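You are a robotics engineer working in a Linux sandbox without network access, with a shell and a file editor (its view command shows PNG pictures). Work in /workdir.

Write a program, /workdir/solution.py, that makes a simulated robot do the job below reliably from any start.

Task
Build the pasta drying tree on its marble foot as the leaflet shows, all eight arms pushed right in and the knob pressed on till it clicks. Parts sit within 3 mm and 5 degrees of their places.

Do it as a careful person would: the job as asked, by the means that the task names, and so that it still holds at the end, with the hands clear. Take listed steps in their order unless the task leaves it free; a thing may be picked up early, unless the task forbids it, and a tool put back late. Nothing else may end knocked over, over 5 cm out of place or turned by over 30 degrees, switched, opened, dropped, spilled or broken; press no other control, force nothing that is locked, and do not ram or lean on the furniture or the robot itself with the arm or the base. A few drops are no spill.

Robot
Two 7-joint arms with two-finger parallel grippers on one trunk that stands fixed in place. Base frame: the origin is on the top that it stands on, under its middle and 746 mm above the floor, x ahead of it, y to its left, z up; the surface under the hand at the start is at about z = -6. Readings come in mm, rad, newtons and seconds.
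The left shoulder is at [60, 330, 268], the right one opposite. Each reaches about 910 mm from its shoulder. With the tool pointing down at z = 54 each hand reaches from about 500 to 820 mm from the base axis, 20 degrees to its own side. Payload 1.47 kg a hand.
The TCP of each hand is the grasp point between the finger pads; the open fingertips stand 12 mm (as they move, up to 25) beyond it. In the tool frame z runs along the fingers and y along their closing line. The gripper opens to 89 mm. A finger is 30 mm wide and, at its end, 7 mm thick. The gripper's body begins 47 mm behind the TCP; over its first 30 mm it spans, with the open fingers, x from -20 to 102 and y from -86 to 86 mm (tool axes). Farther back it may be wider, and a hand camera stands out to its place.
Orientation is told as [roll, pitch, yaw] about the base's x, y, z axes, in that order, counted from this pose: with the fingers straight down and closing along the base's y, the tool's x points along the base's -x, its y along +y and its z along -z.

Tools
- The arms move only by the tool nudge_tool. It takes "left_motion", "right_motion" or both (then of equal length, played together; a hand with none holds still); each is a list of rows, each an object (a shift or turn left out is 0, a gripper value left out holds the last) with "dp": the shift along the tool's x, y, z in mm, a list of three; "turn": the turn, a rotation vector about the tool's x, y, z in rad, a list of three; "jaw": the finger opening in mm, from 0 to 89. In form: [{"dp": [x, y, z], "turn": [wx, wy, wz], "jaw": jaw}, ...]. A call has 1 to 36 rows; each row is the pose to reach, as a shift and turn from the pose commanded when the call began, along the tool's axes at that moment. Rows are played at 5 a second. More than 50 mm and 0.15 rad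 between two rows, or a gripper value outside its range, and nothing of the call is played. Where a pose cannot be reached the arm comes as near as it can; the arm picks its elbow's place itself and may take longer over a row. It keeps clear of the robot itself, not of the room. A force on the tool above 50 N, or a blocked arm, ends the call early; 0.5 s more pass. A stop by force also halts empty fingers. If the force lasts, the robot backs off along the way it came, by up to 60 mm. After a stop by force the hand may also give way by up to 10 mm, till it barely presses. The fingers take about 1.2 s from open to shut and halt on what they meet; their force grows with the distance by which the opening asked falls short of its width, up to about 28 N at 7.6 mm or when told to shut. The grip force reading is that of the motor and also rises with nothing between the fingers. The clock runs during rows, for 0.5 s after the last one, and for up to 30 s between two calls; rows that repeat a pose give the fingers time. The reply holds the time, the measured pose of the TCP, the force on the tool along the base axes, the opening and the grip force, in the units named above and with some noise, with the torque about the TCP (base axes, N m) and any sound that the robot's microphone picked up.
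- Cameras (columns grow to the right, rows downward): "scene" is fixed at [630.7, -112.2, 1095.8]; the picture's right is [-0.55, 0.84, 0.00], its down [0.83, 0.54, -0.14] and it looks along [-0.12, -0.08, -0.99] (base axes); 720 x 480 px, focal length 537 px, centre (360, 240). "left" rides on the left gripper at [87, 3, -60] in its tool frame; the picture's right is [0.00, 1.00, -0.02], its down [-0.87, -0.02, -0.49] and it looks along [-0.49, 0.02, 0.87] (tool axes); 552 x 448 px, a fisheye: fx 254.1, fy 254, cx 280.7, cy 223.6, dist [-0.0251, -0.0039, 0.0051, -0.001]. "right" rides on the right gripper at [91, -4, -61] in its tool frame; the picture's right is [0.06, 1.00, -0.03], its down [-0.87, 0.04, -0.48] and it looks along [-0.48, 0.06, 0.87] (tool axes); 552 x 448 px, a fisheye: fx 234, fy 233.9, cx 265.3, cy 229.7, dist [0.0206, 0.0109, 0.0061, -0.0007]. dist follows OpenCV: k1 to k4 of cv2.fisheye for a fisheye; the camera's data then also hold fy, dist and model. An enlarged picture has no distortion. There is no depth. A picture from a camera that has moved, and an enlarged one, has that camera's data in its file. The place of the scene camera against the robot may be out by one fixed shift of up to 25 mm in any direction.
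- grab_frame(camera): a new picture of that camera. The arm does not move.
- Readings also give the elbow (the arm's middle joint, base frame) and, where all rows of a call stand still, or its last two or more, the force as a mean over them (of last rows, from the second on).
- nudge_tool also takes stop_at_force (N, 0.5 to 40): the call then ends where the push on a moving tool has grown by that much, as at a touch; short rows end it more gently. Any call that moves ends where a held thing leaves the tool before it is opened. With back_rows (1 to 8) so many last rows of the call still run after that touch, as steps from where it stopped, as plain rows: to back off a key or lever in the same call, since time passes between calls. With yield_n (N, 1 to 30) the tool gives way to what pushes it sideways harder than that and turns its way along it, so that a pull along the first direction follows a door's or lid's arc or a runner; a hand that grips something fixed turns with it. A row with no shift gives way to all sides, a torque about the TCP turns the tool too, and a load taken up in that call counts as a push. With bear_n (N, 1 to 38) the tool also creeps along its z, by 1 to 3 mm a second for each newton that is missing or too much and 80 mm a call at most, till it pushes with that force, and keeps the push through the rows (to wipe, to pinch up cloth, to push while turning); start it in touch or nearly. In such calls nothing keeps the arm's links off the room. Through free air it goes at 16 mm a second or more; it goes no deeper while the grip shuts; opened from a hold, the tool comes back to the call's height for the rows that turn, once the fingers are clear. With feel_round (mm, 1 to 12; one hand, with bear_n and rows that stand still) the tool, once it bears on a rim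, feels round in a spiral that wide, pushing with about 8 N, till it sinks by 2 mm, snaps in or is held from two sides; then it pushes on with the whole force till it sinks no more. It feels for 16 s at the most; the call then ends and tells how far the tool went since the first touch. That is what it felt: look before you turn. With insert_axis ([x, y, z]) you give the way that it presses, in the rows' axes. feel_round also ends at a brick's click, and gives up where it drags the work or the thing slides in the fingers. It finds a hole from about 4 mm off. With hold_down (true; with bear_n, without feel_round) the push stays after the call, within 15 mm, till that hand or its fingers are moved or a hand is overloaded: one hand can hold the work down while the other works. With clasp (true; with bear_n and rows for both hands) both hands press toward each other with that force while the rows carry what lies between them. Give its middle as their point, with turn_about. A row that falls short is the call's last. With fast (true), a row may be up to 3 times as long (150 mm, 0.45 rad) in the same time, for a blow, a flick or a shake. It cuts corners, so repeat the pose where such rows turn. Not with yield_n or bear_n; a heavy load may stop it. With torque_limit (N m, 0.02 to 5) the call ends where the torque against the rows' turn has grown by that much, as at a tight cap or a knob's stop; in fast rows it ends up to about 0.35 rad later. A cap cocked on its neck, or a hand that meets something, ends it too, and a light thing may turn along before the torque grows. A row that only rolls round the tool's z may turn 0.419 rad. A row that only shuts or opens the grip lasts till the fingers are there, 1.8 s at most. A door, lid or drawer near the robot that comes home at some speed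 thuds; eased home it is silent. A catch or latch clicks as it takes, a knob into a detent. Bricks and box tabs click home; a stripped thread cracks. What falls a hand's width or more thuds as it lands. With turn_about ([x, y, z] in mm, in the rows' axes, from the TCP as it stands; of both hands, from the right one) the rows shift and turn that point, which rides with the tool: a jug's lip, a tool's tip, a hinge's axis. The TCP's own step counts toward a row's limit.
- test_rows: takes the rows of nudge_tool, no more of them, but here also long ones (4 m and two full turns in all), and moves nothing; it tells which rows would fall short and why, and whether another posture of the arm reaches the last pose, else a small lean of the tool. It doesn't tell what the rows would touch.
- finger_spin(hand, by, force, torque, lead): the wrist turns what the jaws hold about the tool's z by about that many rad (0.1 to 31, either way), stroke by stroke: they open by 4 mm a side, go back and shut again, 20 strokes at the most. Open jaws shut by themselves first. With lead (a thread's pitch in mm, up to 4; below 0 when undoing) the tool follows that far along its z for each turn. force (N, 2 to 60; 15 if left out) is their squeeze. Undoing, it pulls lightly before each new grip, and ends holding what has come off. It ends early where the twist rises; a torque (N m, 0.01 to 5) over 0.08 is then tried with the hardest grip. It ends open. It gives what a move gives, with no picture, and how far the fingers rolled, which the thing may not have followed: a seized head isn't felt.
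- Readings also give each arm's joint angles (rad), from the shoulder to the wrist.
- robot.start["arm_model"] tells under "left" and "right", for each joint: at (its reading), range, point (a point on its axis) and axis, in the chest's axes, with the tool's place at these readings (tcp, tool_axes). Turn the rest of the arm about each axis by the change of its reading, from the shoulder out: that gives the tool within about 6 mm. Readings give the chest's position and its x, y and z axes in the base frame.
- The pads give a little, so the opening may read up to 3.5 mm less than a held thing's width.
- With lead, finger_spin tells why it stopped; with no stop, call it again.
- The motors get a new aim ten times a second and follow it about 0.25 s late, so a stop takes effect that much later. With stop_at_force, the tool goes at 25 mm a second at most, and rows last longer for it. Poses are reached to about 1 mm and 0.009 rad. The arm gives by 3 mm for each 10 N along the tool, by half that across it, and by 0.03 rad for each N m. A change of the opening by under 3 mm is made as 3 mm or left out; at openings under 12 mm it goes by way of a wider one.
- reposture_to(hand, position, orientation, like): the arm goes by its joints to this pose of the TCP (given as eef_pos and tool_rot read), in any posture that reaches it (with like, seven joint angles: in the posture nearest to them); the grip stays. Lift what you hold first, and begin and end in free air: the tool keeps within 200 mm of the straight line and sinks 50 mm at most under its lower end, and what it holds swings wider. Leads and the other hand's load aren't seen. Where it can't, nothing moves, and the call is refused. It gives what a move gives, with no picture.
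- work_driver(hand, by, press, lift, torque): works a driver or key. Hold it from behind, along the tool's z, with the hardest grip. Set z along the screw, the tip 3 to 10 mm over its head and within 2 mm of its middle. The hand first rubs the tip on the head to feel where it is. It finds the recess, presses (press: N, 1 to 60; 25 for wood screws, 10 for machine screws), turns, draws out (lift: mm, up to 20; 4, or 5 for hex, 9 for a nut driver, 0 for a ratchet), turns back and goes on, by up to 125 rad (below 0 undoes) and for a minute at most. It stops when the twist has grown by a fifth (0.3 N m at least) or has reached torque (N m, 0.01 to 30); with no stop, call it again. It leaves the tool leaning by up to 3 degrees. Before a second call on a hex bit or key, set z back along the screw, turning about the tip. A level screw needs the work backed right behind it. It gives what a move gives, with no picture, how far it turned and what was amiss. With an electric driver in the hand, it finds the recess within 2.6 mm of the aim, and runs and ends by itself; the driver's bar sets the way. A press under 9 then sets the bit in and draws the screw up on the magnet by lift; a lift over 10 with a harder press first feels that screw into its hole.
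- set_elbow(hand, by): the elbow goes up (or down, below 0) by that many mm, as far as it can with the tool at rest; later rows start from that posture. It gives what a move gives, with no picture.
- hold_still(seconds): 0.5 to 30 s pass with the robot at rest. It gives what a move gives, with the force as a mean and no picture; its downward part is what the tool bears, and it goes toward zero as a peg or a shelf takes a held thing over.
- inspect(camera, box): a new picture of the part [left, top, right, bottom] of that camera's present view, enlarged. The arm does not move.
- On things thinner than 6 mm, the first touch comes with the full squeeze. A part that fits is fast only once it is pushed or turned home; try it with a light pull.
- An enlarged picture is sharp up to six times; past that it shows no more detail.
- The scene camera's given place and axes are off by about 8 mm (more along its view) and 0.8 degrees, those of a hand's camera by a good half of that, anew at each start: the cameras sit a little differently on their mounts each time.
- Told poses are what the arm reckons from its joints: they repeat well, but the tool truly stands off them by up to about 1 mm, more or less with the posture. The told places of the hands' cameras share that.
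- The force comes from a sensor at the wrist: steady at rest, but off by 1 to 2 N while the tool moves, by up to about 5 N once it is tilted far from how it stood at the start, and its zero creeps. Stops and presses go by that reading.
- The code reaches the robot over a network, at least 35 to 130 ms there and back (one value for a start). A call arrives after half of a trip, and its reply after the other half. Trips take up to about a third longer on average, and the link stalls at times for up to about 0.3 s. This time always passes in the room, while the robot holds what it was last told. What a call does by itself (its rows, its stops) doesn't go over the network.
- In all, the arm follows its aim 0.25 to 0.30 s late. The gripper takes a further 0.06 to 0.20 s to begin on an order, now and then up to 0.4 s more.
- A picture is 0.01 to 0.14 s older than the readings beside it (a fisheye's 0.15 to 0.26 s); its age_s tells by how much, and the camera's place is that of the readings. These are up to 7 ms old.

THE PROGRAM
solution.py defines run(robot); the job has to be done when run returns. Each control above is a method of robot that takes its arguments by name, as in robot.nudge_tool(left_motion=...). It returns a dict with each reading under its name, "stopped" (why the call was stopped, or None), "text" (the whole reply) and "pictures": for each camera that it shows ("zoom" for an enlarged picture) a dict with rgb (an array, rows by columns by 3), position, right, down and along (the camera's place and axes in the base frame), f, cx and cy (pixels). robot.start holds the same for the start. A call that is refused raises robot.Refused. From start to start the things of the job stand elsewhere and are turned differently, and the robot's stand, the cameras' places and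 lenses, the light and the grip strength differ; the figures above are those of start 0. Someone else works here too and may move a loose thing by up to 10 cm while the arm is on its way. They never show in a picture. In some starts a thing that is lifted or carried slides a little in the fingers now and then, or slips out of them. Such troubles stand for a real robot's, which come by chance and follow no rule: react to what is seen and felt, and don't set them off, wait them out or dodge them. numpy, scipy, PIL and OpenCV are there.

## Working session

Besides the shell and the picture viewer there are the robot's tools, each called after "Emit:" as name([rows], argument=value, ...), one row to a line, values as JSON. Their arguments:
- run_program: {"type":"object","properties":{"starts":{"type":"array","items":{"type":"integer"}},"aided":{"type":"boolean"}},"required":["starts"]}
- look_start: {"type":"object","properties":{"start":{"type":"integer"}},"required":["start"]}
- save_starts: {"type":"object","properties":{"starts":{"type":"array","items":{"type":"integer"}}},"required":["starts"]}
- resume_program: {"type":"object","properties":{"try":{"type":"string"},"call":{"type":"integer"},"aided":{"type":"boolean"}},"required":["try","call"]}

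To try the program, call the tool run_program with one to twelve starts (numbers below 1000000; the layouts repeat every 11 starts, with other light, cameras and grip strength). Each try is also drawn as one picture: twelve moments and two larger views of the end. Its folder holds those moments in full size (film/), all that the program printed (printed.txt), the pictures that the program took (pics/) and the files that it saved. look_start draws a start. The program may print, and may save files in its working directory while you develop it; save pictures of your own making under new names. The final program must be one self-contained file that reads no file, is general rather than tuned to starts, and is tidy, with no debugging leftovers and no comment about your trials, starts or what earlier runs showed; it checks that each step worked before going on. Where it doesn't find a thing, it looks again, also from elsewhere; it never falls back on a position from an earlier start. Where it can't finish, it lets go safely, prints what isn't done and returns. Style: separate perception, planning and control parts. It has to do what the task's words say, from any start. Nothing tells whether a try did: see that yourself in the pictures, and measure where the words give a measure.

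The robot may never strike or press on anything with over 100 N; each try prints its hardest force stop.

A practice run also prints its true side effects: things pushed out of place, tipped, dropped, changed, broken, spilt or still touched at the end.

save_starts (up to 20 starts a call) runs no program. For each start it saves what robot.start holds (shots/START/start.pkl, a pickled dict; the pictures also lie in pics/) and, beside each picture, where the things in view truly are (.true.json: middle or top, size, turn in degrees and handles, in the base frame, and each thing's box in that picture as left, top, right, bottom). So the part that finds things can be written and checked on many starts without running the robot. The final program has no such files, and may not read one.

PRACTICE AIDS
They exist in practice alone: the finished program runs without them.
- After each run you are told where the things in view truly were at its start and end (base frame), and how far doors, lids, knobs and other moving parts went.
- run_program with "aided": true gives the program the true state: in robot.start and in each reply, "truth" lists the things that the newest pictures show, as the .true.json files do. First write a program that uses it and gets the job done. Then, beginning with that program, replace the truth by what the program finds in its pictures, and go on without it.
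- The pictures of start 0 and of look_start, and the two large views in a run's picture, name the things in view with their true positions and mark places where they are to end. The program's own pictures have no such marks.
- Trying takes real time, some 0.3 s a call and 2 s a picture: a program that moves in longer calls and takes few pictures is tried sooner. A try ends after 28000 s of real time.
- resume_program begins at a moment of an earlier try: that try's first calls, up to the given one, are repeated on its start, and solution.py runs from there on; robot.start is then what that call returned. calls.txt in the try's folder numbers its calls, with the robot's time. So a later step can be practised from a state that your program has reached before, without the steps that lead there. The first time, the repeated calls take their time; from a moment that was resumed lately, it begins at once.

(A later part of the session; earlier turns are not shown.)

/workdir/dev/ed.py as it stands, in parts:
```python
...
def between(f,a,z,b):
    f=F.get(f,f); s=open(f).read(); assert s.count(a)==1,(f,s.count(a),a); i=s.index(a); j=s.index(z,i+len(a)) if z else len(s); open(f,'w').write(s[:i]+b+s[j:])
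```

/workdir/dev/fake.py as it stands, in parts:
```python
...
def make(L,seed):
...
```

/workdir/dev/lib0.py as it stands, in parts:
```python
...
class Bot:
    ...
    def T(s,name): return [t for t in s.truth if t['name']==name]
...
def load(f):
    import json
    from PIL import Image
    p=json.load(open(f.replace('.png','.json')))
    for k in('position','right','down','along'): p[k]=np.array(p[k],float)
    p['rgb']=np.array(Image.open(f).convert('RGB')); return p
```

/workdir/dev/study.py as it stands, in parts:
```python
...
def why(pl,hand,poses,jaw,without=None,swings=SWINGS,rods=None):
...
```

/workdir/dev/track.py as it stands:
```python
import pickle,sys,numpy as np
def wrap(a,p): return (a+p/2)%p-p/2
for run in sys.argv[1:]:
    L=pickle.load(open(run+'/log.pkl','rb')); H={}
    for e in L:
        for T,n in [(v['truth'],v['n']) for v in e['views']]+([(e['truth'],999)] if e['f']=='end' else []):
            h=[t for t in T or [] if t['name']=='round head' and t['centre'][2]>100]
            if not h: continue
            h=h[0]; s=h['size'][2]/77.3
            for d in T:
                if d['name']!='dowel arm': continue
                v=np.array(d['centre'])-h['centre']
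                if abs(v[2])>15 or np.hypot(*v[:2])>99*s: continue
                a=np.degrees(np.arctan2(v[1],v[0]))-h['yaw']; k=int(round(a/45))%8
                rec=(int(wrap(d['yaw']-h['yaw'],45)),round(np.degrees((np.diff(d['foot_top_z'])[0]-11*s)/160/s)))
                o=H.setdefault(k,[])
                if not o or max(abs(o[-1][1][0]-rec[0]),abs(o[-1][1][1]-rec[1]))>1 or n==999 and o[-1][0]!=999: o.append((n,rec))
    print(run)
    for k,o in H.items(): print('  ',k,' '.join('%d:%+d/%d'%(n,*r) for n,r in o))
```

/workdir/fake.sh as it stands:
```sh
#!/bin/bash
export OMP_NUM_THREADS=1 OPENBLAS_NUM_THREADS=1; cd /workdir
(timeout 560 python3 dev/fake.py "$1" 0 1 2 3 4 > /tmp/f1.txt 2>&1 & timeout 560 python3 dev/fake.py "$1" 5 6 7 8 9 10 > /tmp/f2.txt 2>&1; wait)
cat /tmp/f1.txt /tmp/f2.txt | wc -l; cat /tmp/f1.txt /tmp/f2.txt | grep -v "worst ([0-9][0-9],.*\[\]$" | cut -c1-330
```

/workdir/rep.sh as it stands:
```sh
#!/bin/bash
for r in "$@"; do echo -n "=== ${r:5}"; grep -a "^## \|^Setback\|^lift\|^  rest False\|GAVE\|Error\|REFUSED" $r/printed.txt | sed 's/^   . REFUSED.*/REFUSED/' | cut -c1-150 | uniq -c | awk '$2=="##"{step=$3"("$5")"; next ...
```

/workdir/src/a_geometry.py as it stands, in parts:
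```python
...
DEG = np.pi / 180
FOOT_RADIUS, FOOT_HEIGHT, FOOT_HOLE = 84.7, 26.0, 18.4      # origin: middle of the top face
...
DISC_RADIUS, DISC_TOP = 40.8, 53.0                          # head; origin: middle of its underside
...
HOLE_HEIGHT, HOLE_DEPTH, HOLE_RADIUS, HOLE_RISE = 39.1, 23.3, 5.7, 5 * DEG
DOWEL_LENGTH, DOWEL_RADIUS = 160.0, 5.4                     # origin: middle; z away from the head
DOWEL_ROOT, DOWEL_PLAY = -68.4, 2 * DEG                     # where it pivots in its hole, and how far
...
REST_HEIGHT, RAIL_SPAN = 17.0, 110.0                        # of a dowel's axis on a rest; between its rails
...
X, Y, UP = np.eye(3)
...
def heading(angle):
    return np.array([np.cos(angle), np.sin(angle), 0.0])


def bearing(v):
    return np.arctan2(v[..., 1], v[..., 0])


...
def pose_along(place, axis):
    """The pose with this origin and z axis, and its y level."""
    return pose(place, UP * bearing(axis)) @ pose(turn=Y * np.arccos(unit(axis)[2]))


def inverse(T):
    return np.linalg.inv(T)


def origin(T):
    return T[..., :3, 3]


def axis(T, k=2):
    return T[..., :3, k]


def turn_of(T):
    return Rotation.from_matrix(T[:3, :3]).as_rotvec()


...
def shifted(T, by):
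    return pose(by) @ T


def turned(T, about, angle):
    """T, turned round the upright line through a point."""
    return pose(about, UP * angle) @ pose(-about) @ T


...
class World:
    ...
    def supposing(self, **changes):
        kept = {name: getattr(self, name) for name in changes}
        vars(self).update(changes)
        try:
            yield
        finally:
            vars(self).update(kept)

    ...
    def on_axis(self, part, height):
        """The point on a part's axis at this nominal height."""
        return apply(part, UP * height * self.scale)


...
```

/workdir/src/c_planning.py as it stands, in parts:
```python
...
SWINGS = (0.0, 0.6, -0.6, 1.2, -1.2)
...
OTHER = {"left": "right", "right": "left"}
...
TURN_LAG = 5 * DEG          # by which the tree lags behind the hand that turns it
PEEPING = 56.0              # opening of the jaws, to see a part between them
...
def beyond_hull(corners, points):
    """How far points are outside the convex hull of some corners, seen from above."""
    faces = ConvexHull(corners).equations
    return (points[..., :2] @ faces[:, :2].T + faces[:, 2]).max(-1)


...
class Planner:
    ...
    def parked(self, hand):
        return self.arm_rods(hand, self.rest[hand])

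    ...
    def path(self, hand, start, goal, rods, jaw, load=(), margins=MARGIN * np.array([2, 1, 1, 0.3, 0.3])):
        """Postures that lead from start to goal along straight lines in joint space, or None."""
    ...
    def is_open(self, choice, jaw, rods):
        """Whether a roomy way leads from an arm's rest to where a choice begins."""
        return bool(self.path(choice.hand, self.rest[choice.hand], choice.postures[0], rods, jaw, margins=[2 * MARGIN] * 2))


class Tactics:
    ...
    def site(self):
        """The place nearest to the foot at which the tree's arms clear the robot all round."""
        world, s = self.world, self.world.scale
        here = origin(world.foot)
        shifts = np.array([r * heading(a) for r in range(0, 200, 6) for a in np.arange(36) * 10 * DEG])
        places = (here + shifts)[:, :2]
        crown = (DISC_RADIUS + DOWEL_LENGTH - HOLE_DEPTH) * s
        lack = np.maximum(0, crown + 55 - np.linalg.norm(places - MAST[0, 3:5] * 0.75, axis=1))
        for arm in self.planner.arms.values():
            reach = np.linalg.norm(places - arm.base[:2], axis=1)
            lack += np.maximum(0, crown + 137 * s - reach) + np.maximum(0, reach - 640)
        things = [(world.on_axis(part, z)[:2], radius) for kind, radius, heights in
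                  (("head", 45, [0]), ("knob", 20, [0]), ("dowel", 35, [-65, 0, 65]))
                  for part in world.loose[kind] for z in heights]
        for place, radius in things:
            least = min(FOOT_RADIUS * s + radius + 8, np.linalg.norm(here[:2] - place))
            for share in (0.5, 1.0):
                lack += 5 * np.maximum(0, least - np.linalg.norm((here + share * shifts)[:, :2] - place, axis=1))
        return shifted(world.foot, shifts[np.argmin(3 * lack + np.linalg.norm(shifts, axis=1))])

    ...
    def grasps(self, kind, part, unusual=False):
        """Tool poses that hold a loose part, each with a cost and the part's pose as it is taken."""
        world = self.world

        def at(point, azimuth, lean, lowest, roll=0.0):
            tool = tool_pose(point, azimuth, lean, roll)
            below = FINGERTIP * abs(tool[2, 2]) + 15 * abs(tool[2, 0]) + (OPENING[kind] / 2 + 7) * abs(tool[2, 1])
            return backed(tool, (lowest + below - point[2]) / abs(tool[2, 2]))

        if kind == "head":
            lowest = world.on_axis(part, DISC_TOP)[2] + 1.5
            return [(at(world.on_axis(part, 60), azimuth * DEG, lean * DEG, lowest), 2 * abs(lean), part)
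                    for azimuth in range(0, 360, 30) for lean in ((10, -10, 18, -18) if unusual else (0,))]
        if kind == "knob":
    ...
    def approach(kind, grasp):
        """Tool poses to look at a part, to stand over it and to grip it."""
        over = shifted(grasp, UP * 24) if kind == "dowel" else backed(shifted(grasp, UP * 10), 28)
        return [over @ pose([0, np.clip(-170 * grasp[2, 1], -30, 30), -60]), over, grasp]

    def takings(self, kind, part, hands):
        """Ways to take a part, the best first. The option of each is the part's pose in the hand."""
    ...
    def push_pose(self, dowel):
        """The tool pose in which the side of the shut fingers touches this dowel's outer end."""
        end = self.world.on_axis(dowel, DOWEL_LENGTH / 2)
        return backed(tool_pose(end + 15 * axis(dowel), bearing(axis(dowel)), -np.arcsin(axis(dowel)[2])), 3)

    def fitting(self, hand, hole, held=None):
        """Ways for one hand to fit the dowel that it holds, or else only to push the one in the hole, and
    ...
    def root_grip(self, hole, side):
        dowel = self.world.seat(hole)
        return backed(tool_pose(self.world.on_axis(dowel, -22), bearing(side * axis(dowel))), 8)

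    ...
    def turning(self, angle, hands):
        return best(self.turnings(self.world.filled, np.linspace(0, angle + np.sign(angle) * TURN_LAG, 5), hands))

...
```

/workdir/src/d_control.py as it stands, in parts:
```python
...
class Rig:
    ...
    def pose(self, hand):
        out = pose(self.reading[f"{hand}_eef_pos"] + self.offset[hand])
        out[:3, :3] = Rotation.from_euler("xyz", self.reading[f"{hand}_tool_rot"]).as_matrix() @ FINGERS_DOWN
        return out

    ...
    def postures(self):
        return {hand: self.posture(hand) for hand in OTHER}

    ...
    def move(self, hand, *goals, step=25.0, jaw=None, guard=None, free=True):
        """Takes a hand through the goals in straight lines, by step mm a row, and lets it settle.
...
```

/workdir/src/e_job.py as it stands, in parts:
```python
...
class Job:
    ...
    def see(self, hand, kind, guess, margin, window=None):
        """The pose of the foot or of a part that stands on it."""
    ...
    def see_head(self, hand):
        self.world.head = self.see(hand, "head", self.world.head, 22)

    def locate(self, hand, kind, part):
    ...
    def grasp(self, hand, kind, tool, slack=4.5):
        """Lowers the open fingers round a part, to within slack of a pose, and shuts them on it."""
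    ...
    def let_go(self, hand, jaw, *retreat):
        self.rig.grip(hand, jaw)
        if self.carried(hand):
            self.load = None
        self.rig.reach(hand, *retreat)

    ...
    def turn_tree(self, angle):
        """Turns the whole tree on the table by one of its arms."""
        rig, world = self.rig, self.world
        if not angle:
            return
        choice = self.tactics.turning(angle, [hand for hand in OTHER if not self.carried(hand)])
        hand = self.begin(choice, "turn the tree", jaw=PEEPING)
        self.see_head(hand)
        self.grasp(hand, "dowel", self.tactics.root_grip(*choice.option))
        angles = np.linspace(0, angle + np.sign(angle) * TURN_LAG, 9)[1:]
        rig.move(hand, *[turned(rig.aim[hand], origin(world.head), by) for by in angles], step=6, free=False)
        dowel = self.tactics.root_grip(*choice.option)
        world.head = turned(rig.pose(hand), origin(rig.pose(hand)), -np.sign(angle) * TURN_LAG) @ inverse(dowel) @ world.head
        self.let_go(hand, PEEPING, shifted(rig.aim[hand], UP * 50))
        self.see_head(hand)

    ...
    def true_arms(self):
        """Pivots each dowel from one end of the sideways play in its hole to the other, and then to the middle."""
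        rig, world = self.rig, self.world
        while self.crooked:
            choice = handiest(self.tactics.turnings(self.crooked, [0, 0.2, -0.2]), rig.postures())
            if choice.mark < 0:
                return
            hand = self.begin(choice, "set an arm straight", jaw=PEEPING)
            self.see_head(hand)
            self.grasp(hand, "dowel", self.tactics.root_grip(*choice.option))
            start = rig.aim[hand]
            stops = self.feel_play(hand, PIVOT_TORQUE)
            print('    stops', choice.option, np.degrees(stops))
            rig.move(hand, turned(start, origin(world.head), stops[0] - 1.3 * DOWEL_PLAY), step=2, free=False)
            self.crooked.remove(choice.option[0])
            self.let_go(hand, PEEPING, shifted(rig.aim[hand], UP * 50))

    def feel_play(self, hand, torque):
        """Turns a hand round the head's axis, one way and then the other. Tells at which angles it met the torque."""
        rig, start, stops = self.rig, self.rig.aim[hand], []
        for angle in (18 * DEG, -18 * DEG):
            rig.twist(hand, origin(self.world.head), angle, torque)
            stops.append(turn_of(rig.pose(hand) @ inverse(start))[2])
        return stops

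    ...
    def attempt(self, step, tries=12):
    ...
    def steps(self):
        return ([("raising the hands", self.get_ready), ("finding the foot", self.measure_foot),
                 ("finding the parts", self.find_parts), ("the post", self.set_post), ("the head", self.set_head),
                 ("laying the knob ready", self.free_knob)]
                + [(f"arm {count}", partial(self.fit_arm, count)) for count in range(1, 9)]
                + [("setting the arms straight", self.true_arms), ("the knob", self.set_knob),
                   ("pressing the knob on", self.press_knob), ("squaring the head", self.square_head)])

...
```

Emit:
resume_program(try="030_start7", call=589, aided=true)

```text
start 7: the program ran to its end; ended at 1234 s after 146 calls; force stops 0; side effects: none; picture: runs/035_start7/film.png
truly, at the start (base frame, mm): marble foot middle [431.0, -69.0, 9.0], turned 162.0 degrees; square post middle [520.0, 50.0, 9.0], turned 47.0 degrees; round head middle [416.0, -339.0, 34.0], turned -69.0 degrees; dowel arm middle [681.0, -183.0, 13.0], turned -128.0 degrees; dowel arm middle [649.0, -158.0, 13.0], turned -128.0 degrees; dowel arm middle [618.0, -134.0, 13.0], turned -128.0 degrees; dowel arm middle [587.0, -109.0, 13.0], turned -128.0 degrees; dowel arm middle [225.0, 162.0, 11.0], turned -96.0 degrees; dowel arm middle [186.0, 167.0, 13.0], turned -96.0 degrees; dowel arm middle [146.0, 171.0, 13.0], turned -96.0 degrees; dowel arm middle [107.0, 175.0, 10.0], turned -96.0 degrees; green knob middle [203.0, -2.0, 11.0], turned 63.0 degrees; dowel rest middle [634.0, -146.0, 5.0], turned 142.0 degrees; leaflet middle [316.0, -494.0, 128.0], turned 138.0 degrees; dowel rest middle [165.0, 165.0, 5.0], turned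 152.0 degrees
truly, at the end (base frame, mm): marble foot middle [434.0, -79.0, 9.0], turned 73.0 degrees; square post middle [434.0, -79.0, 88.0], turned 72.0 degrees; round head middle [434.0, -79.0, 191.0], turned -108.0 degrees; dowel arm middle [477.0, -161.0, 196.0], turned -62.0 degrees; dowel arm middle [353.0, -122.0, 197.0], turned 28.0 degrees; dowel arm middle [407.0, -167.0, 195.0], turned -107.0 degrees; dowel arm middle [346.0, -51.0, 196.0], turned -17.0 degrees; dowel arm middle [462.0, 9.0, 196.0], turned 73.0 degrees; dowel arm middle [522.0, -106.0, 194.0], turned -17.0 degrees; dowel arm middle [516.0, -37.0, 196.0], turned 27.0 degrees; dowel arm middle [390.0, 3.0, 194.0], turned 119.0 degrees; green knob middle [434.0, -79.0, 231.0], turned 92.0 degrees; leaflet middle [316.0, -494.0, 128.0], turned 138.0 degrees
34.1 -79.  231.7] F [ 0.4 -0.1  0.3] M [0.02, -0.02, -0.01] o 28.5  
   . 140 let_go nud l 1228.8 [434.1 -79.  231.7] F [ 0.2 -0.1  0.2] M [0.02, 0.01, -0.01] o 50.5  
   . 141 let_go nud l 1230.5 [433.8 -79.  296.4] F [ 0.  -0.   0.4] M [0.01, 0.03, -0.01] o 50.5  
## leave call 141 t 1230.5
   . 142 park rep l 1232.6 [492.4 154.9 347. ] F [ 0.  -0.3  0.2] M [0.03, 0.0, -0.01] o 50.5 dq 0.16 
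   . 143 park rep l 1234.1 [429.7 355.6 370.7] F [ 0.2 -0.1  0.5] M [0.02, 0.02, 0.0] o 50.5 dq 0.01
```

```bash
cd /workdir && cat /tmp/fk; R=runs/035_start7; grep -a "^    true\|stops\|twist \[\|Setback\|Error" $R/printed.txt | cut -c1-210; python3 dev/track.py $R; python3 dev/end.py $R; grep -a "twist nud" $R/printed.txt | cut -c1-130 | head -8
```

```text
11
L 1 seed 0 s0.96 hops 125 legs 4 worst (21, 'press_dowel') turns [-60, 165, 15, -30, -105, -75] t 62 ['put [ 600. -329.]x1', 'arm 1:pin l 131/131 d66 12 32x1']
L 3 seed 0 s1.04 hops 140 legs 4 worst (3, 'begin') turns [15, 45, -15, 90, 75] t 60 ['put [340. 263.]x1']
L 5 seed 0 s0.94 hops 75 legs 4 worst (15, 'press_dowel') turns [60, -45, 90] t 78 ['arm 8:no hand can take the dowel.x1', 'arm 8:no dowel can be brought to a hole.x11', 'GAVE UPx1']
L 9 seed 0 s1.05 hops 118 legs 5 worst (19, 'press_dowel') turns [-30, -90, 30, 105] t 19 ['put [ 522. -236.]x1', 'arm 1:pin l 125/135 d78 12 -31x1']
L 10 seed 0 s0.96 hops 113 legs 5 worst (18, 'feed') turns [-45, -45, -180] t 27 ['arm 1:pin l 121/140 d52 -21 -31x1']
    stops (3, 1) [ 7.9 -6.9]
    stops (4, 1) [  4.4 -11. ]
    stops (5, 1) [  3.9 -11.2]
    stops (0, -1) [  5.1 -10.4]
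    stops (7, -1) [  3.9 -11.8]
    stops (6, -1) [  3.8 -11.8]
    stops (1, 1) [  4.1 -11.6]
    stops (2, 1) [  3.3 -12.1]
    twist [ 1.2 -7.3]
runs/035_start7
   1 5:-1/6 117:+1/5 999:+1/5
   7 5:+0/6 999:+1/6
   0 5:-2/5 47:+0/5 999:+1/4
   6 5:-1/6 117:+1/5 999:+1/5
   4 5:-2/5 25:+0/5 999:+1/5
   2 5:-2/4 95:+0/4 999:+1/4
   3 5:+0/6 999:+0/5
   5 5:-1/4 37:+2/4 999:+2/4
/035_start7 s 0.946 head [  0.   0. 182.] [154.0, 228.0] tilt 0 yaw -1.0 post [(-1.0, 0)] knob [(array([0. , 0. , 0.2]), [217.0, 244.0], 0)]
     (r+0.7 t-0.5 z-1 a+0 e5) (r-0.2 t-0.1 z-0 a+0 e6) (r+0.1 t-0.1 z-2 a+0 e4) (r+0.4 t-1.0 z-1 a+0 e5) (r+0.4 t-1.0 z-1 a+0 e5) (r+0.1 t-0.1 z-3 a+0 e4) (r+0.2 t-1.4 z-1 a-1 e5) (r+1.1 t+0.4 z-3 a+1 e4)
   . 8 twist nud r 923.9 [491.7 -36.4 202.8] F [ 0.6 -1.4  0.2] M [0.07, -0.02, -0.14] o 9.9  ['stopped in row 19 (right hand): th
   . 9 twist nud r 932.5 [501.1 -54.  202.7] F [-0.4  0.3  0.1] M [0.18, 0.05, 0.12] o 9.9  ['stopped in row 33 (right hand): the 
   . 18 twist nud r 952.1 [445.1  -8.4 202.7] F [ 1.3 -0.3  0.2] M [0.07, -0.03, -0.18] o 9.9  ['stopped in row 11 (right hand): t
   . 19 twist nud r 960.7 [464.3 -13.5 202.6] F [-0.8 -0.2  0.1] M [0.08, 0.04, 0.17] o 9.9  ['stopped in row 34 (right hand): the
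   . 28 twist nud r 980.4 [392.1 -20.5 202.5] F [ 0.7 -0.5  0.2] M [0.17, 0.0, -0.14] o 9.9  ['stopped in row 11 (right hand): the
   . 29 twist nud r 987.7 [408.7 -11.4 202.3] F [-1.1 -1.1  0.4] M [0.17, -0.01, 0.18] o 9.9  ['stopped in row 33 (right hand): th
   . 40 twist nud r 1008.9 [ 422.5 -149.2  202.3] F [-0.9 -0.5  0.6] M [0.13, 0.05, -0.21] o 9.9  ['stopped in row 13 (right hand)
   . 41 twist nud r 1016.8 [ 403.4 -143.8  202.2] F [ 1.  -1.2  0.3] M [0.16, -0.01, 0.18] o 9.9  ['stopped in row 34 (right hand)
```

```bash
cd /workdir && python3 - <<'EOF'
import sys; sys.path.insert(0,'dev'); from ed import *
sub('e','stops[0] - 1.3 * DOWEL_PLAY','stops[0] - 1.6 * DOWEL_PLAY')
sub('e','for angle in (18 * DEG, -18 * DEG):','for angle in (17 * DEG, -20 * DEG):')
EOF
cat dev/study.py | sed -n 1,49p; cat > /tmp/d3.py <<'EOF'
import sys; A=sys.argv[1:]; exec(open('dev/fake.py').read().split("if __name__=='__main__'")[0])
np.set_printoptions(precision=1,suppress=True,linewidth=200)
job=make(int(A[0]),int(A[1])); pl=job.planner; w=job.world; T=job.tactics
W,r,l=pickle.load(open(f'/tmp/fail_{A[0]}_{A[1]}.pkl','rb')); vars(w).update(W)
print(origin(w.head),origin(w.foot),w.filled,[(origin(d),axis(d)) for d in w.loose['dowel']],w.head)
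for d in w.loose['dowel']:
    print([(c.hand,round(c.mark)) for c in T.takings('dowel',d,OTHER)[:8]])
    with w.supposing(filled=set()): print('bare',[(c.hand,round(c.mark)) for c in T.takings('dowel',d,OTHER)[:8]])
print([(k*15,round(max(-1,T.turning(k*15*DEG,OTHER).mark))) for k in range(-12,13) if k])
EOF
OMP_NUM_THREADS=1 python3 /tmp/d3.py 5 0
```

```text
import pickle,time,sys; sys.path.insert(0,"/workdir")
exec(open('src/a_geometry.py').read()); exec(open('src/c_planning.py').read())
from tools_truth import truth
np.set_printoptions(precision=2,suppress=True,linewidth=200)
def told(st,h):
    T=np.eye(4); T[:3,:3]=Rotation.from_euler('xyz',st[h+'_tool_rot']).as_matrix()@np.diag([-1.,1,-1]); T[:3,3]=st[h+'_eef_pos']; return T
def cam(st,h):
    p=st['pictures'][h]; C=np.eye(4); C[:3]=np.column_stack([p['right'],p['down'],p['along'],p['position']]); return inverse(told(st,h))@C
def setup(s):
    st=pickle.load(open(f'shots/{s}/start.pkl','rb')); T=truth(s)
    if s+11<20:
        for t in truth(s+11):
            if not any(o['name']==t['name'] and np.hypot(*(np.array(o['centre'])-t['centre'])[:2])<15 for o in T): T.append(t)
    w=World(); f=[t for t in T if t['name']=='marble foot'][0]; w.scale=f['size'][0]/170; w.table=f['foot_top_z'][0]
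    for t in T:
        c=np.array(t['centre']); y=t['yaw']*DEG; n=t['name']
        if n=='marble foot': w.foot=pose([*c[:2],w.table+26*w.scale],UP*y); w.outline+=[(c+80*heading(a))[:2] for a in range(6)]
        if n=='square post': w.loose['post'].append(pose_along([*c[:2],w.table+13*w.scale],heading(y+np.pi/2*POSTOFF))); 
        if n=='dowel arm': w.loose['dowel'].append(pose_along([*c[:2],w.table+17*w.scale],heading(y+np.pi/2*DOWOFF)))
        if n=='round head': w.loose['head'].append(pose([*c[:2],w.table],UP*y)); w.outline.append(c[:2])
        if n=='green knob': w.loose['knob'].append(pose([*c[:2],w.table])); w.outline.append(c[:2])
    for p in w.loose['post']+w.loose['dowel']: w.outline+=[w.on_axis(p,z)[:2] for z in(-80,80)]
    arms={h:ArmModel(st,h,cam(st,h)) for h in OTHER}
    return st,w,Planner(w,arms)
def why(pl,hand,poses,jaw,without=None,swings=SWINGS,rods=None):
    arm=pl.arms[hand]; res=[]
    for sw in swings:
        worst=(99,'')
        for k,T in enumerate(poses):
            Q,ok=arm.follow(T[None],Q) if k else arm.solve(T[None],sw)
            if not ok[0]: worst=(-999,f'ik{k}'); break
            c,r=arm.balls(Q,jaw,(),False)
            own=(np.linalg.norm(c[0,WRIST_BALL:,None]-c[0,None,:UPPER_ARM_BALLS],axis=-1)-r[WRIST_BALL:,None]-r[:UPPER_ARM_BALLS]).min()
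            t=[(own,'own'),(130*arm.freedom(Q)[0],'free%s'%Q[0].round(1))]
            for b in range(COLUMN_BALLS,len(r)):
                cb,rb=c[:,b:b+1],r[b:b+1]
                t+=[(rod_gaps(cb,rb,pl.obstacles(without))[0],f'obst b{b}'),(rod_gaps(cb,rb,pl.arm_rods(OTHER[hand],pl.rest[OTHER[hand]]) if rods is None else rods)[0],f'arm b{b}'),(2*pl.room_gaps(cb,rb)[0]-10,f'room b{b}'),(10+15*(cb[0,0,2]-rb[0]-pl.world.table-CLUTTER),f'table b{b}')]
            m=min(t); worst=min(worst,(int(m[0]),m[1]+f'@{k} sw{sw}'))
        res.append(worst)
    return max(res)
POSTOFF=1;DOWOFF=0
if __name__=='__main__':
    st,w,pl=setup(0)
    for h in OTHER:
        q=np.array([st[h+'_joint angles']]); print(pl.arms[h].tool(q)[0]-told(st,h), pl.rest[h], pl.arms[h].solve(told(st,h)[None],0.))
    exec(open('dev/lib0.py').read().split('def project')[1].join(['def project','']))
    p=st['pictures']['scene']
    for k in('post','dowel'):
        print(k,project(p,[w.on_axis(w.loose[k][0],z) for z in(-80,80)]))
[ 323.3 -195.   149.2] [ 325.  -178.    18.3] {0, 1, 2, 3, 4, 6, 7} [(array([ 638. , -278. ,    9.9]), array([-0.8, -0.6,  0. ]))] [[   0.9   -0.4    0.   323.3]
 [   0.4    0.9    0.  -195. ]
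 [  -0.    -0.     1.   149.2]
 [   0.     0.     0.     1. ]]
[('right', 131), ('right', 123), ('right', 122), ('right', 120), ('right', 120), ('right', 120), ('right', 119), ('right', 119)]
bare [('right', 134), ('right', 130), ('right', 130), ('right', 127), ('right', 121), ('right', 119), ('right', 119)]
[(-180, 138), (-165, 139), (-150, 140), (-135, 140), (-120, 140), (-105, 140), (-90, 140), (-75, 140), (-60, 140), (-45, 140), (-30, 140), (-15, 140), (15, 140), (30, 140), (45, 140), (60, 140), (75, 140), (90, 140), (105, 140), (120, 140), (135, 140), (150, 140), (165, 139), (180, 139)]
```

```bash
cd /workdir && cat >> /tmp/d3.py <<'EOF'
d=w.loose['dowel'][0]
for c in T.takings('dowel',d,OTHER)[:8]:
    print(np.degrees(turn_of(c.option)),origin(c.option),[round(max(-1,T.fitting(c.hand,h/3,c.option)[0].mark)) for h in range(24)])
g,_,taken=T.grasps('dowel',pose_along(UP*(w.table+REST_HEIGHT),X))[0]; held=inverse(g)@taken
for hand in OTHER: print(hand,[round(max(-1,T.fitting(hand,h/3,held)[0].mark)) for h in range(24)])
for h in range(0,24,2):
    seat=w.seat(h/3); P=[seat @ pose(UP * out) @ inverse(held) for out in (70, 10)]+[T.push_pose(seat @ pose(UP * out)) for out in (22, 0)]
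    print(h,round(np.degrees(bearing(axis(seat)))),why(pl,'right',P,21,'tree',SWINGS[:3]))
EOF
OMP_NUM_THREADS=1 python3 /tmp/d3.py 5 0 | tail -22
```

```text
[-134.8    0.  -119.3] [-28.8   0.   20.3] [-1, -1, -1, -1, -1, -1, -1, -1, -1, -1, -1, -1, -1, -1, -1, -1, -1, -1, -1, -1, -1, -1, -1, -1]
[-147.4    0.  -103.2] [-12.3   0.   24.3] [-1, -1, -1, -1, -1, -1, -1, -1, -1, -1, -1, -1, -1, -1, -1, -1, -1, -1, -1, -1, -1, -1, -1, -1]
[-134.8    0.  -119.3] [-28.8   0.   20.4] [-1, -1, -1, -1, -1, -1, -1, -1, -1, -1, -1, -1, -1, -1, -1, -1, -1, -1, -1, -1, -1, -1, -1, -1]
[-134.8    0.  -119.3] [-28.8   0.   20.3] [-1, -1, -1, -1, -1, -1, -1, -1, -1, -1, -1, -1, -1, -1, -1, -1, -1, -1, -1, -1, -1, -1, -1, -1]
[-140.9    0.  -112.1] [-27.3   0.   24.5] [-1, -1, -1, -1, -1, -1, -1, -1, -1, -1, -1, -1, -1, -1, -1, -1, -1, -1, -1, -1, -1, -1, -1, -1]
[-147.4   -0.  -103.2] [-12.3   0.   24.5] [-1, -1, -1, -1, -1, -1, -1, -1, -1, -1, -1, -1, -1, -1, -1, -1, -1, -1, -1, -1, -1, -1, -1, -1]
[-147.4    0.  -103.2] [-15.8   0.   25.6] [-1, -1, -1, -1, -1, -1, -1, -1, -1, -1, -1, -1, -1, -1, -1, -1, -1, -1, -1, -1, -1, -1, -1, -1]
[-132.7    0.  -121.6] [-41.9   0.   19.9] [-1, -1, -1, -1, -1, -1, -1, -1, -1, -1, -1, -1, -1, -1, -1, -1, -1, -1, -1, -1, -1, -1, -1, -1]
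left [119, 119, 120, 120, 120, 120, -1, -1, -1, -1, -1, -1, -1, -1, -1, -1, -1, -1, -1, -1, -1, -1, -1, -1]
right [-1, -1, -1, -1, -1, -1, -1, -1, -1, -1, -1, -1, -1, -1, -1, -1, -1, -1, -1, -1, -1, -1, -1, -1]
0 24 (99, '')
2 54 (99, '')
4 84 (99, '')
6 114 (83, 'free[ 0.6 -0.4  0.4  2.5  0.3  1.  -1.2]@3 sw0.6')
8 144 (-44, 'room b12@3 sw0.6')
10 174 (-149, 'room b12@0 sw0.6')
12 -156 (-301, 'room b12@0 sw0.0')
14 -126 (-19, 'room b12@0 sw0.0')
16 -96 (-22, 'room b27@0 sw0.6')
18 -66 (52, 'room b27@0 sw0.6')
20 -36 (97, 'room b12@0 sw0.6')
22 -6 (99, '')
```

```bash
cd /workdir && cat > /tmp/d4.py <<'EOF'
import sys; A=sys.argv[1:]; exec(open('dev/fake.py').read().split("if __name__=='__main__'")[0])
job=make(int(A[0]),0); pl=job.planner; w=job.world; T=job.tactics; w.scale=float(A[1]); w.loose['head']=[]
g,_,taken=T.grasps('dowel',pose_along(UP*(w.table+REST_HEIGHT),X))[0]; held=inverse(g)@taken
ys=range(180,-241,-30)
print('    ',*['%9d'%y for y in ys])
for x in (470,420,370,320,270,220):
    o=[]
    for y in ys:
        w.head=pose([x,y,w.table+166*w.scale])
        m=np.array([[max(0,T.fitting(hand,h/3,held)[0].mark-100) for h in range(-8,9)] for hand in OTHER])
        o.append('%2d/%d,%2d/%d'%(m[0].max(),min(9,(m[0]>0).sum()),m[1].max(),min(9,(m[1]>0).sum())))
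    print(x,'',*o,flush=True)
EOF
export OMP_NUM_THREADS=1; (python3 /tmp/d4.py 5 .93 > /tmp/o1 & python3 /tmp/d4.py 8 1.0 > /tmp/o2; wait); cat /tmp/o1 /tmp/o2
cat > /tmp/d5.py <<'EOF'
exec(open('dev/fake.py').read().split("if __name__=='__main__'")[0])
for L in range(11):
    job=make(L,0); print(L,'%.2f'%job.world.scale,origin(job.world.foot)[:2],origin(job.tactics.site())[:2])
EOF
python3 /tmp/d5.py
```

```text
           180       150       120        90        60        30         0       -30       -60       -90      -120      -150      -180      -210      -240
470   0/0,23/6 13/1,23/6 23/1,23/6 23/2,23/6 23/2,23/6 23/3,23/6 23/3,23/6 23/4,23/6 23/6,23/5 23/6,23/5 23/6,23/5 23/6,23/4 23/6,23/4 23/6, 0/0 23/5, 0/0
420   0/0,23/5 23/1,23/7 23/2,23/7 22/3,23/7 22/3,23/7 23/4,23/6 23/6,23/6 23/6,23/6 23/7,22/5 23/7,22/5 23/7,23/5 23/7,23/4 23/5,23/4 23/5,19/1 23/5, 0/0
370   0/0,19/6 22/1,19/7 23/2,23/7 22/3,23/7 22/4,23/7 22/5,23/6 23/6,23/6 23/6,22/5 23/7,22/5 23/7,22/5 23/7,23/5 23/7,22/5 23/6,22/4 21/6, 8/1 23/6, 0/0
320   0/0,19/7  0/0,19/8 22/1,19/7 22/4,19/7 22/5,23/7 22/5,22/6 22/5,22/5 22/5,22/5 23/7,22/5 23/7,22/4 19/7,22/3 19/8,22/3 19/7,13/2 18/6, 0/0 18/5, 0/0
270   0/0,16/7  0/0,18/7 18/2,19/7 22/3,19/6 20/2,19/6 21/3,22/4 22/4,22/4 22/4,21/3 19/6,22/2 19/6,22/3 19/7,22/2 18/7,21/1 16/7, 0/0 15/6, 0/0 13/6, 0/0
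220   0/0, 0/4  0/0,14/6 14/1,16/6 21/2,18/5  0/0,19/5 14/1,18/4 22/3,22/3 18/4,14/2 19/5, 0/0 18/5,21/2 16/6,14/1 14/6, 0/0  0/2, 0/0  0/0, 0/0  0/0, 0/0
           180       150       120        90        60        30         0       -30       -60       -90      -120      -150      -180      -210      -240
470  19/3,31/3 30/3,31/3 30/4,31/3 30/4,31/3 30/4,31/3 31/4,31/2 31/4,31/2 31/4,31/2 31/3,30/2 31/3,30/2 31/3,30/2 31/3,30/2 31/3,20/1 31/2, 0/0 30/3, 0/0
420  30/4,31/3 30/4,31/4 30/4,31/4 30/5,31/3 30/5,31/3 30/5,31/3 30/5,30/3 31/5,30/3 31/4,30/3 31/4,30/3 31/4,30/2 31/4,30/2 31/3,30/2 31/3,30/2 31/3, 0/0
370  30/5,31/3 30/5,30/4 30/5,31/4 30/4,31/4 30/5,31/4 30/5,30/4 30/5,30/4 30/5,30/4 31/5,30/4 31/5,30/2 31/5,30/3 30/5,30/3 31/4,30/2 30/4,30/2 30/4,24/2
320  30/3,27/5 30/3,27/5 30/4,30/5 30/5,30/5 30/5,30/5 30/5,30/4 30/5,30/4 30/5,30/4 30/6,30/4 30/6,30/3 30/6,30/3 27/6,30/2 27/6,30/2 26/4,28/3 25/4, 0/0
270  17/2,24/6 26/2,25/5 30/3,27/5 30/4,27/5 29/3,30/4 29/5,30/4 29/5,29/4 30/5,29/4 30/5,29/2 27/6,30/3 27/6,30/3 25/5,26/2 24/5,17/2 22/5,10/1 20/4, 0/0
220   0/0, 0/0  0/0,22/7 19/1,24/6 24/3,26/6 27/3,26/5 29/3,29/4 29/4,29/4 29/4,23/3 26/5,25/3 26/6,27/2 24/6,19/1 22/7, 0/0  0/0, 0/0  0/0, 0/0  0/0, 0/0
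0 0.96 [ 251. -212.] [ 324.3  -185.32]
1 0.96 [394. -92.] [394. -92.]
2 0.93 [366. -98.] [366. -98.]
3 1.04 [165.  62.] [206.57  38.  ]
4 1.06 [171.  89.] [238.55  50.  ]
5 0.94 [ 325. -178.] [ 325. -178.]
6 1.01 [ 417. -119.] [ 417. -119.]
7 0.95 [431. -69.] [431. -69.]
8 1.00 [158.  18.] [200.  18.]
9 1.05 [295. -41.] [295. -41.]
10 0.96 [ 349. -126.] [ 349. -126.]
```

```bash
cd /workdir && ./rep.sh runs/030_start3 runs/030_start10 runs/030_start12 runs/030_start5 runs/030_start18| cut -c1-400; python3 - <<'EOF'
import pickle,glob,numpy as np
for r in sorted(glob.glob('runs/02[6-9]*/log.pkl')+glob.glob('runs/030*/log.pkl')):
    try: L=pickle.load(open(r,'rb'))
    except Exception: continue
    last={}; out=[]; step=0
    for e in L:
        if e['f']=='state': step=e['step']
        for v in e.get('views',[]):
            for t in v['truth'] or []:
                n=t['name']; c=np.array(t['centre'])
                if n in('marble foot','square post','round head','green knob'):
                    if n in last and np.linalg.norm(c-last[n])>22 and c[2]<50 and last[n][2]<50 and abs(c[2]-last[n][2])<3: out.append((step,v['n'],n[-4:],last[n][:2].tolist(),c[:2].tolist()))
                    last[n]=c
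    if out: print(r[5:-8],str(out).replace('.0',''))
EOF
```

```text
=== 030_start3
 the_post(91) | the foot is not where it was.
 arm_5(404) | lift [272.5 371. 8.9] 0 [([261, 390, 0], 122, 0)] [([261, 390, 0], 121, 0)]
 arm_6(469) | lift [295.9 334. 9.9] 0 [([261, 390, 0], 121, 0)] [([262, 389, 0], 121, 0)]
 the_knob(668) | the right arm has no free way. | the fingers met something above the knob. | the right arm has no free way. x2 | REFUSED x3 | the right hand was held up (None). | REFUSED x2 | the right hand was held up (None). | REFUSED x2 | the right hand was held up (None). | REFUSED x10 | the right hand was held up (None). | GAVE UP
=== 030_start10
 the_head(110) | the fingers shut to 0 mm, which is not the head. | the head is not where it was.
 arm_3(266) | the dowel is not to be seen in the fingers.
 arm_8(580) | the fingers met something above the dowel. | lift [ 545.8 -182.4 10.5] 2 [([570, -246, 3], 115, 0)] [([569, -245, 21], 115, 5)] | rest False -0.16 0.12 | the rest came up with the dowel. | lift [ 545. -183.1 9.9] 2 [([570, -246, 3], 115, 0)] [([569, -245, 21], 115, 5)] | rest False -0.12 0.12 | the rest came up with the dowel. | no hand can take the dowel. x5 | GAVE UP
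=== 030_start12
 the_post(75) | the fingers met something above the post. | the post is not where it was.
 arm_1(177) | lift [236.9 21.3 8.3] 2 [([180, 57, 0], 150, 0)] [([181, 57, 24], 150, 0)] | rest False 0.22 0.26 | the rest came up with the dowel. | lift [237.1 20.3 7.3] 2 [([181, 57, 0], 150, 0)] [([181, 57, 24], 150, 0)] | rest False 0.23 0.22 | the rest came up with the dowel. | the left arm has no free way. x4 | REFUSED x2 | the left hand was held up (None). | REFUSED x2 | the left hand was h
=== 030_start5
 arm_2(175) | no hand can bring the dowel to a hole. x2 | if not job.attempt(step,TRIES): print('GAVE UP'); break | IndexError: tuple index out of range
=== 030_start18
 arm_2(198) | if not job.attempt(step,TRIES): print('GAVE UP'); break | IndexError: tuple index out of rangeTraceback (most recent call last):
  File "<stdin>", line 9, in <module>
TypeError: string indices must be integers, not 'str'
```

```bash
cd /workdir && cat > dev/events.py <<'EOF'
import pickle,glob,sys,numpy as np
for r in sys.argv[1:]:
    try: L=pickle.load(open(r+'/log.pkl','rb'))
    except Exception: continue
    if not isinstance(L,list): continue
    last={}; out=[]; step=0
    for e in L:
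        if not isinstance(e,dict): continue
        if e['f']=='state': step=e['step']
        for v in e.get('views',[]):
            for t in v['truth'] or []:
                n=t['name']; c=np.array(t['centre'])
                if n in('marble foot','square post','round head','green knob'):
                    if n in last and np.linalg.norm(c-last[n])>22 and c[2]<50 and last[n][2]<50 and abs(c[2]-last[n][2])<3: out.append((step,v['n'],n[-4:],last[n][:2].tolist(),c[:2].tolist()))
                    last[n]=c
    if out: print(r[5:],str(out).replace('.0',''))
EOF
python3 dev/events.py runs/02[7-9]* runs/030*; grep -a -B12 -m1 "no hand can bring" runs/030_start5/printed.txt | cut -c1-200; grep -a "see_head" runs/030_start5/printed.txt | tail -2 | cut -c1-200
```

```text
027_start0 [(4, 117, 'foot', [251, -212], [298, -204])]
027_start3 [(4, 149, 'foot', [165, 62], [194, 68])]
028_start0 [(4, 118, 'foot', [251, -212], [323, -185])]
028_start4 [(4, 108, 'foot', [171, 89], [208, 49])]
028_start8 [(4, 112, 'foot', [158, 18], [204, 20])]
030_start10 [(4, 127, 'head', [333, -391], [355, -342])]
030_start12 [(3, 93, 'post', [498, 45], [523, -38])]
030_start3 [(1, 48, 'foot', [165, 62], [228, 87]), (1, 18, 'foot', [228, 87], [165, 62]), (1, 48, 'foot', [165, 62], [228, 87]), (4, 157, 'foot', [228, 87], [234, 56])]
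030_start4 [(4, 109, 'foot', [171, 89], [229, 48])]
   . 183 locate nud r 251.0 [ 604.  -156.4  109.9] F [-0.1 -1.3  0. ] M [0.16, -0.01, -0.05] o 56.2  
  fit locate dowel n [182, 184] mark 0.92 at [ 566.  -184.4   10.3] moved [-2.6 -1.3  0.2] [-0.1  0.1  3.4] err [-1.  -0.4 -0.7] yaw 0.2 tilt 89.9/0
  fit   colour 0.91 True
  fit locate dowel n [182, 184] mark 0.88 at [ 590.1 -215.9   10.3] moved [-2.6 -1.5  0.2] [-1.2 -0.8 -5.8] err [-0.9 -0.9 -0.7] yaw 0.2 tilt 90.0/0
  fit   colour 0.97 True
   . 185 take nud r 254.1 [ 585.3 -170.4   53.7] F [ 0.2 -1.4 -0.1] M [0.19, 0.01, -0.05] o 18.0  
   . 187 grasp nud r 256.9 [ 585.5 -170.3   29.6] F [ 0.1 -1.8  0.2] M [0.23, 0.0, -0.07] o 18.0  
   . 188 grasp nud r 258.5 [ 585.5 -170.4   29.6] F [ 0.  -1.8  0.3] M [0.23, -0.01, -0.06] o 10.4  
   . 189 take nud r 260.4 [ 584.9 -169.7   53.9] F [-0.  -1.6 -0. ] M [0.19, 0.01, -0.06] o 10.4  
  rest True 1.00 0.21
   . 191 take nud r 262.4 [ 601.8 -157.9  110.3] F [ 0.1 -1.5  0.1] M [0.21, -0.01, -0.06] o 10.4  
  fit check_hold dowel n [192] mark 0.77 at [ 582.1 -172.5   89.5] moved [-0.1 -0.1  1.5] [-0.1 -1.8  0. ] err [-0.9 -1.5 -0.5] yaw 0.3 tilt 88.0/2
Setback: no hand can bring the dowel to a hole.
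  fit see_head head n [145] mark 0.80 at [ 324.8 -178.   150.3] moved [-0.1  0.  -0.2] [-0.1  0.   0.1] err [-0.3 -0.1  0.5] yaw -0.0 tilt 0.2/0
  fit see_head head n [149] mark 0.77 at [ 324.7 -177.9  150.4] moved [-0.1  0.2  0.1] [ 0.1 -0.1 -0. ] err [-0.4  0.   0.5] yaw -0.1 tilt 0.3/0
```

```bash
cd /workdir && python3 - <<'EOF'
import sys; sys.path.insert(0,'dev'); from ed import *
between('c','''        """The place nearest to the foot at which''','''        things = [(world.on_axis(part, z)[:2]''','''        """The place among the parts, nearest to the foot, at which both hands have room to work on the tree."""
        world, s = self.world, self.world.scale
        here = origin(world.foot)
        shifts = np.array([r * heading(a) for r in range(0, 240, 6) for a in np.arange(36) * 10 * DEG])
        places = (here + shifts)[:, :2]
        crown = (DISC_RADIUS + DOWEL_LENGTH - HOLE_DEPTH) * s
        lack = np.maximum(0, crown + 65 - np.linalg.norm(places, axis=1))
        lack += 3 * np.maximum(0, beyond_hull(world.outline, places) + 0.6 * FOOT_RADIUS)
        for arm in self.planner.arms.values():
            reach = np.linalg.norm(places - arm.base[:2], axis=1)
            lack += np.maximum(0, 330 - reach) + np.maximum(0, reach - 560)
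''')
between('e','''        self.grasp(hand, "dowel", self.tactics.root_grip(*choice.option))
        angles''','''        self.let_go(hand, PEEPING, shifted(rig.aim[hand], UP * 50))
        self.see_head''','''        grip, lag = self.tactics.root_grip(*choice.option), np.sign(angle) * TURN_LAG
        homeward = np.clip(origin(world.stand) - origin(world.head), -15, 15) * [1, 1, 0]
        self.grasp(hand, "dowel", grip)
        way = [shifted(turned(grip, origin(world.head), share * (angle + lag)), share * homeward)
               for share in np.linspace(0, 1, 9)[1:]]
        rig.move(hand, *way, step=6, free=False)
        world.head = turned(rig.pose(hand), origin(rig.pose(hand)), -lag) @ inverse(grip) @ world.head
''')
sub('e','''"""Turns the whole tree on the table by one of its arms."""''','''"""Turns the whole tree on the table by one of its arms, and keeps it from wandering off its site."""''')
sub('e','''        self.world.head = self.see(hand, "head", self.world.head, 22)
''','''        world = self.world
        world.head = self.see(hand, "head", world.head, 22)
        world.foot = shifted(world.foot, (origin(world.head) - origin(world.foot)) * [1, 1, 0])
''')
sub('e','''        self.grasp(hand, "dowel", grip)
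        way = [shifted(turned(grip,''','''        self.grasp(hand, "dowel", grip)
        way = [shifted(turned(rig.aim[hand],''')
EOF
python3 /tmp/d5.py; time ./fake.sh "[0,101]"
```

```text
0 0.96 [ 251. -212.] [ 352.49 -175.06]
1 0.96 [394. -92.] [394. -92.]
2 0.93 [366. -98.] [366. -98.]
3 1.04 [165.  62.] [247.72  47.41]
4 1.06 [171.  89.] [249.93  60.27]
5 0.94 [ 325. -178.] [ 340.   -152.02]
6 1.01 [ 417. -119.] [ 409.29 -109.81]
7 0.95 [431. -69.] [431. -69.]
8 1.00 [158.  18.] [242.  18.]
9 1.05 [295. -41.] [295. -41.]
10 0.96 [ 349. -126.] [ 349. -126.]
22
L 1 seed 0 s0.96 hops 128 legs 4 worst (20, 'press_dowel') turns [-60, 165, 15, -30, -135, -60] t 53 ['put [ 600. -329.]x1', 'arm 1:pin l 131/131 d66 12 32x1']
L 3 seed 0 s1.04 hops 150 legs 6 worst (3, 'begin') turns [15, 15, 30, 45, 90] t 55 ['laying the knob ready:the right arm has no free way.x2', 'put [340. 263.]x1']
L 1 seed 101 s0.95 hops 130 legs 4 worst (22, 'begin') turns [-45, 150, 30, -45, -90, -90] t 84 ['put [ 605. -120.]x1', 'arm 1:pin l 131/131 d68 12 32x1']
L 3 seed 101 s0.93 hops 144 legs 4 worst (4, 'begin') turns [30, 30, 15, 30, 60, 90] t 70 ['put [323. 285.]x1']
L 9 seed 0 s1.05 hops 118 legs 5 worst (20, 'press_dowel') turns [-30, -90, 30, 105] t 19 ['put [ 522. -236.]x1', 'arm 1:pin l 125/135 d78 12 -31x1']
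L 10 seed 0 s0.96 hops 114 legs 5 worst (18, 'feed') turns [-45, -45, -180] t 27 ['arm 1:pin l 121/140 d52 -21 -31x1']
L 6 seed 101 s1.01 hops 117 legs 4 worst (20, 'locate') turns [-30, 45, 45, -135] t 18 ['put [648. -32.]x1']
L 9 seed 101 s1.01 hops 123 legs 3 worst (21, 'press_dowel') turns [-30, -90, 45, 90] t 17 ['put [ 516. -236.]x1', 'arm 1:pin l 121/133 d112 12 -31x1']
L 10 seed 101 s0.94 hops 111 legs 4 worst (27, 'feed') turns [15, -15, -30, -45, -180] t 79 ['arm 2:pin r 60/-inf d605 0 0x1']
real	6m50.419s
user	12m27.113s
sys	0m9.952s
```

```bash
cd /workdir && cat > /tmp/d6.py <<'EOF'
import sys; A=sys.argv[1:]; exec(open('dev/fake.py').read().split("if __name__=='__main__'")[0])
job=make(int(A[0]),int(A[1])); pl=job.planner; w=job.world; T=job.tactics
def show():
    for c in T.takings('knob',w.loose['knob'][0],OTHER)[:7]:
        t=time.time(); o=pl.is_open(c,56,pl.parked(OTHER[c.hand])); print(c.hand,round(c.mark),c.postures[-1],axis(c.poses[-1]),axis(c.poses[-1],0),o,'%.1f'%(time.time()-t),why(pl,c.hand,c.poses,50,'knob'))
show()
for name,step in job.steps()[:5]:
    if not name.startswith('finding'): job.attempt(step)
print(origin(w.loose['knob'][0])); show()
r=[(why(pl,'left',T.approach('knob',g),50,'knob'),axis(g),axis(g,0)) for u in(0,1) for g,_,_ in T.grasps('knob',w.loose['knob'][0],u)]
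for x in sorted(r,key=lambda x:-x[0][0])[:6]: print(x)
EOF
OMP_NUM_THREADS=1 python3 /tmp/d6.py 3 0; ./rep.sh runs/028_start3 runs/027_start3
```

```text
right 113 [ 1.43  0.8   0.55  1.59 -0.66  1.22  2.77] [ 0.3  -0.17 -0.94] [ 0.81 -0.47  0.34] False 2.7 (28, 'arm b32@2 sw0.6')
left 109 [ 1.57 -0.32  0.73  2.98  0.37  0.8  -0.17] [ 0.17  0.3  -0.94] [-0.47 -0.81 -0.34] False 3.2 (23, 'free[ 1.6 -0.3  0.7  3.   0.4  0.8 -0.2]@2 sw-0.6')
right 107 [ 1.29  0.61  0.5   1.94 -0.44  0.71 -0.56] [ 0.  0. -1.] [-0.87  0.5   0.  ] False 2.7 (11, 'arm b23@0 sw1.2')
right 106 [ 1.29  0.61  0.5   1.94 -0.44  0.71 -1.09] [ 0.  0. -1.] [-1.  0.  0.] False 2.5 (11, 'arm b23@0 sw1.2')
right 105 [ 1.29  0.61  0.5   1.94 -0.44  0.71 -2.13] [-0.  0. -1.] [-0.5  -0.87  0.  ] False 2.9 (11, 'arm b23@0 sw1.2')
right 105 [ 1.29  0.61  0.5   1.93 -0.44  0.71  2.58] [-0. -0. -1.] [ 0.87 -0.5   0.  ] False 2.7 (11, 'arm b23@0 sw1.2')
right 105 [ 1.29  0.61  0.5   1.94 -0.44  0.71 -2.66] [-0.  0. -1.] [-0. -1.  0.] False 3.0 (11, 'arm b23@0 sw1.2')
[-41. 201.  -9.]
right 113 [ 1.43  0.8   0.55  1.59 -0.66  1.22  2.77] [ 0.3  -0.17 -0.94] [ 0.81 -0.47  0.34] False 3.2 (28, 'arm b32@2 sw0.6')
left 109 [ 1.57 -0.32  0.73  2.98  0.37  0.8  -0.17] [ 0.17  0.3  -0.94] [-0.47 -0.81 -0.34] False 3.1 (23, 'free[ 1.6 -0.3  0.7  3.   0.4  0.8 -0.2]@2 sw-0.6')
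right 107 [ 1.29  0.61  0.5   1.94 -0.44  0.71 -0.56] [ 0.  0. -1.] [-0.87  0.5   0.  ] False 2.7 (11, 'arm b23@0 sw1.2')
right 106 [ 1.29  0.61  0.5   1.94 -0.44  0.71 -1.09] [ 0.  0. -1.] [-1.  0.  0.] False 2.7 (11, 'arm b23@0 sw1.2')
right 105 [ 1.29  0.61  0.5   1.94 -0.44  0.71 -2.13] [-0.  0. -1.] [-0.5  -0.87  0.  ] False 2.8 (11, 'arm b23@0 sw1.2')
right 105 [ 1.29  0.61  0.5   1.93 -0.44  0.71  2.58] [-0. -0. -1.] [ 0.87 -0.5   0.  ] False 2.7 (11, 'arm b23@0 sw1.2')
right 105 [ 1.29  0.61  0.5   1.94 -0.44  0.71 -2.66] [-0.  0. -1.] [-0. -1.  0.] False 2.8 (11, 'arm b23@0 sw1.2')
((29, 'free[ 2.3 -0.1 -0.6  2.9  0.4  0.9 -2.8]@2 sw0.6'), array([-0.29,  0.5 , -0.82]), array([-0.41,  0.71,  0.57]))
((23, 'free[ 1.6 -0.3  0.7  3.   0.4  0.8 -0.2]@2 sw-0.6'), array([ 0.17,  0.3 , -0.94]), array([-0.47, -0.81, -0.34]))
((16, 'free[ 2.6 -0.4 -0.7  3.  -0.2  0.7 -2.6]@2 sw0.6'), array([ 0.  ,  0.34, -0.94]), array([0.  , 0.94, 0.34]))
((14, 'own@2 sw-0.6'), array([ 0.3 ,  0.17, -0.94]), array([0.81, 0.47, 0.34]))
((14, 'own@2 sw1.2'), array([ 0.17,  0.3 , -0.94]), array([0.47, 0.81, 0.34]))
((12, 'free[ 2.5 -0.3 -0.   3.1 -0.3  0.7  2.8]@2 sw0.0'), array([ 0.34, -0.  , -0.94]), array([0.94, 0.  , 0.34]))
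=== 028_start3
 the_head(134) | REFUSED x2 | the left hand was held up (None). | REFUSED x2 | the left hand was held up (None). | REFUSED x2 | the left hand was held up (None). | REFUSED x3 | the left hand was held up (None). | GAVE UP
=== 027_start3
```

View /workdir/runs/030_start3/film/11_1106s.png

```text
The path /workdir/runs/030_start3/film/11_1106s.png does not exist. Please provide a valid path.
```

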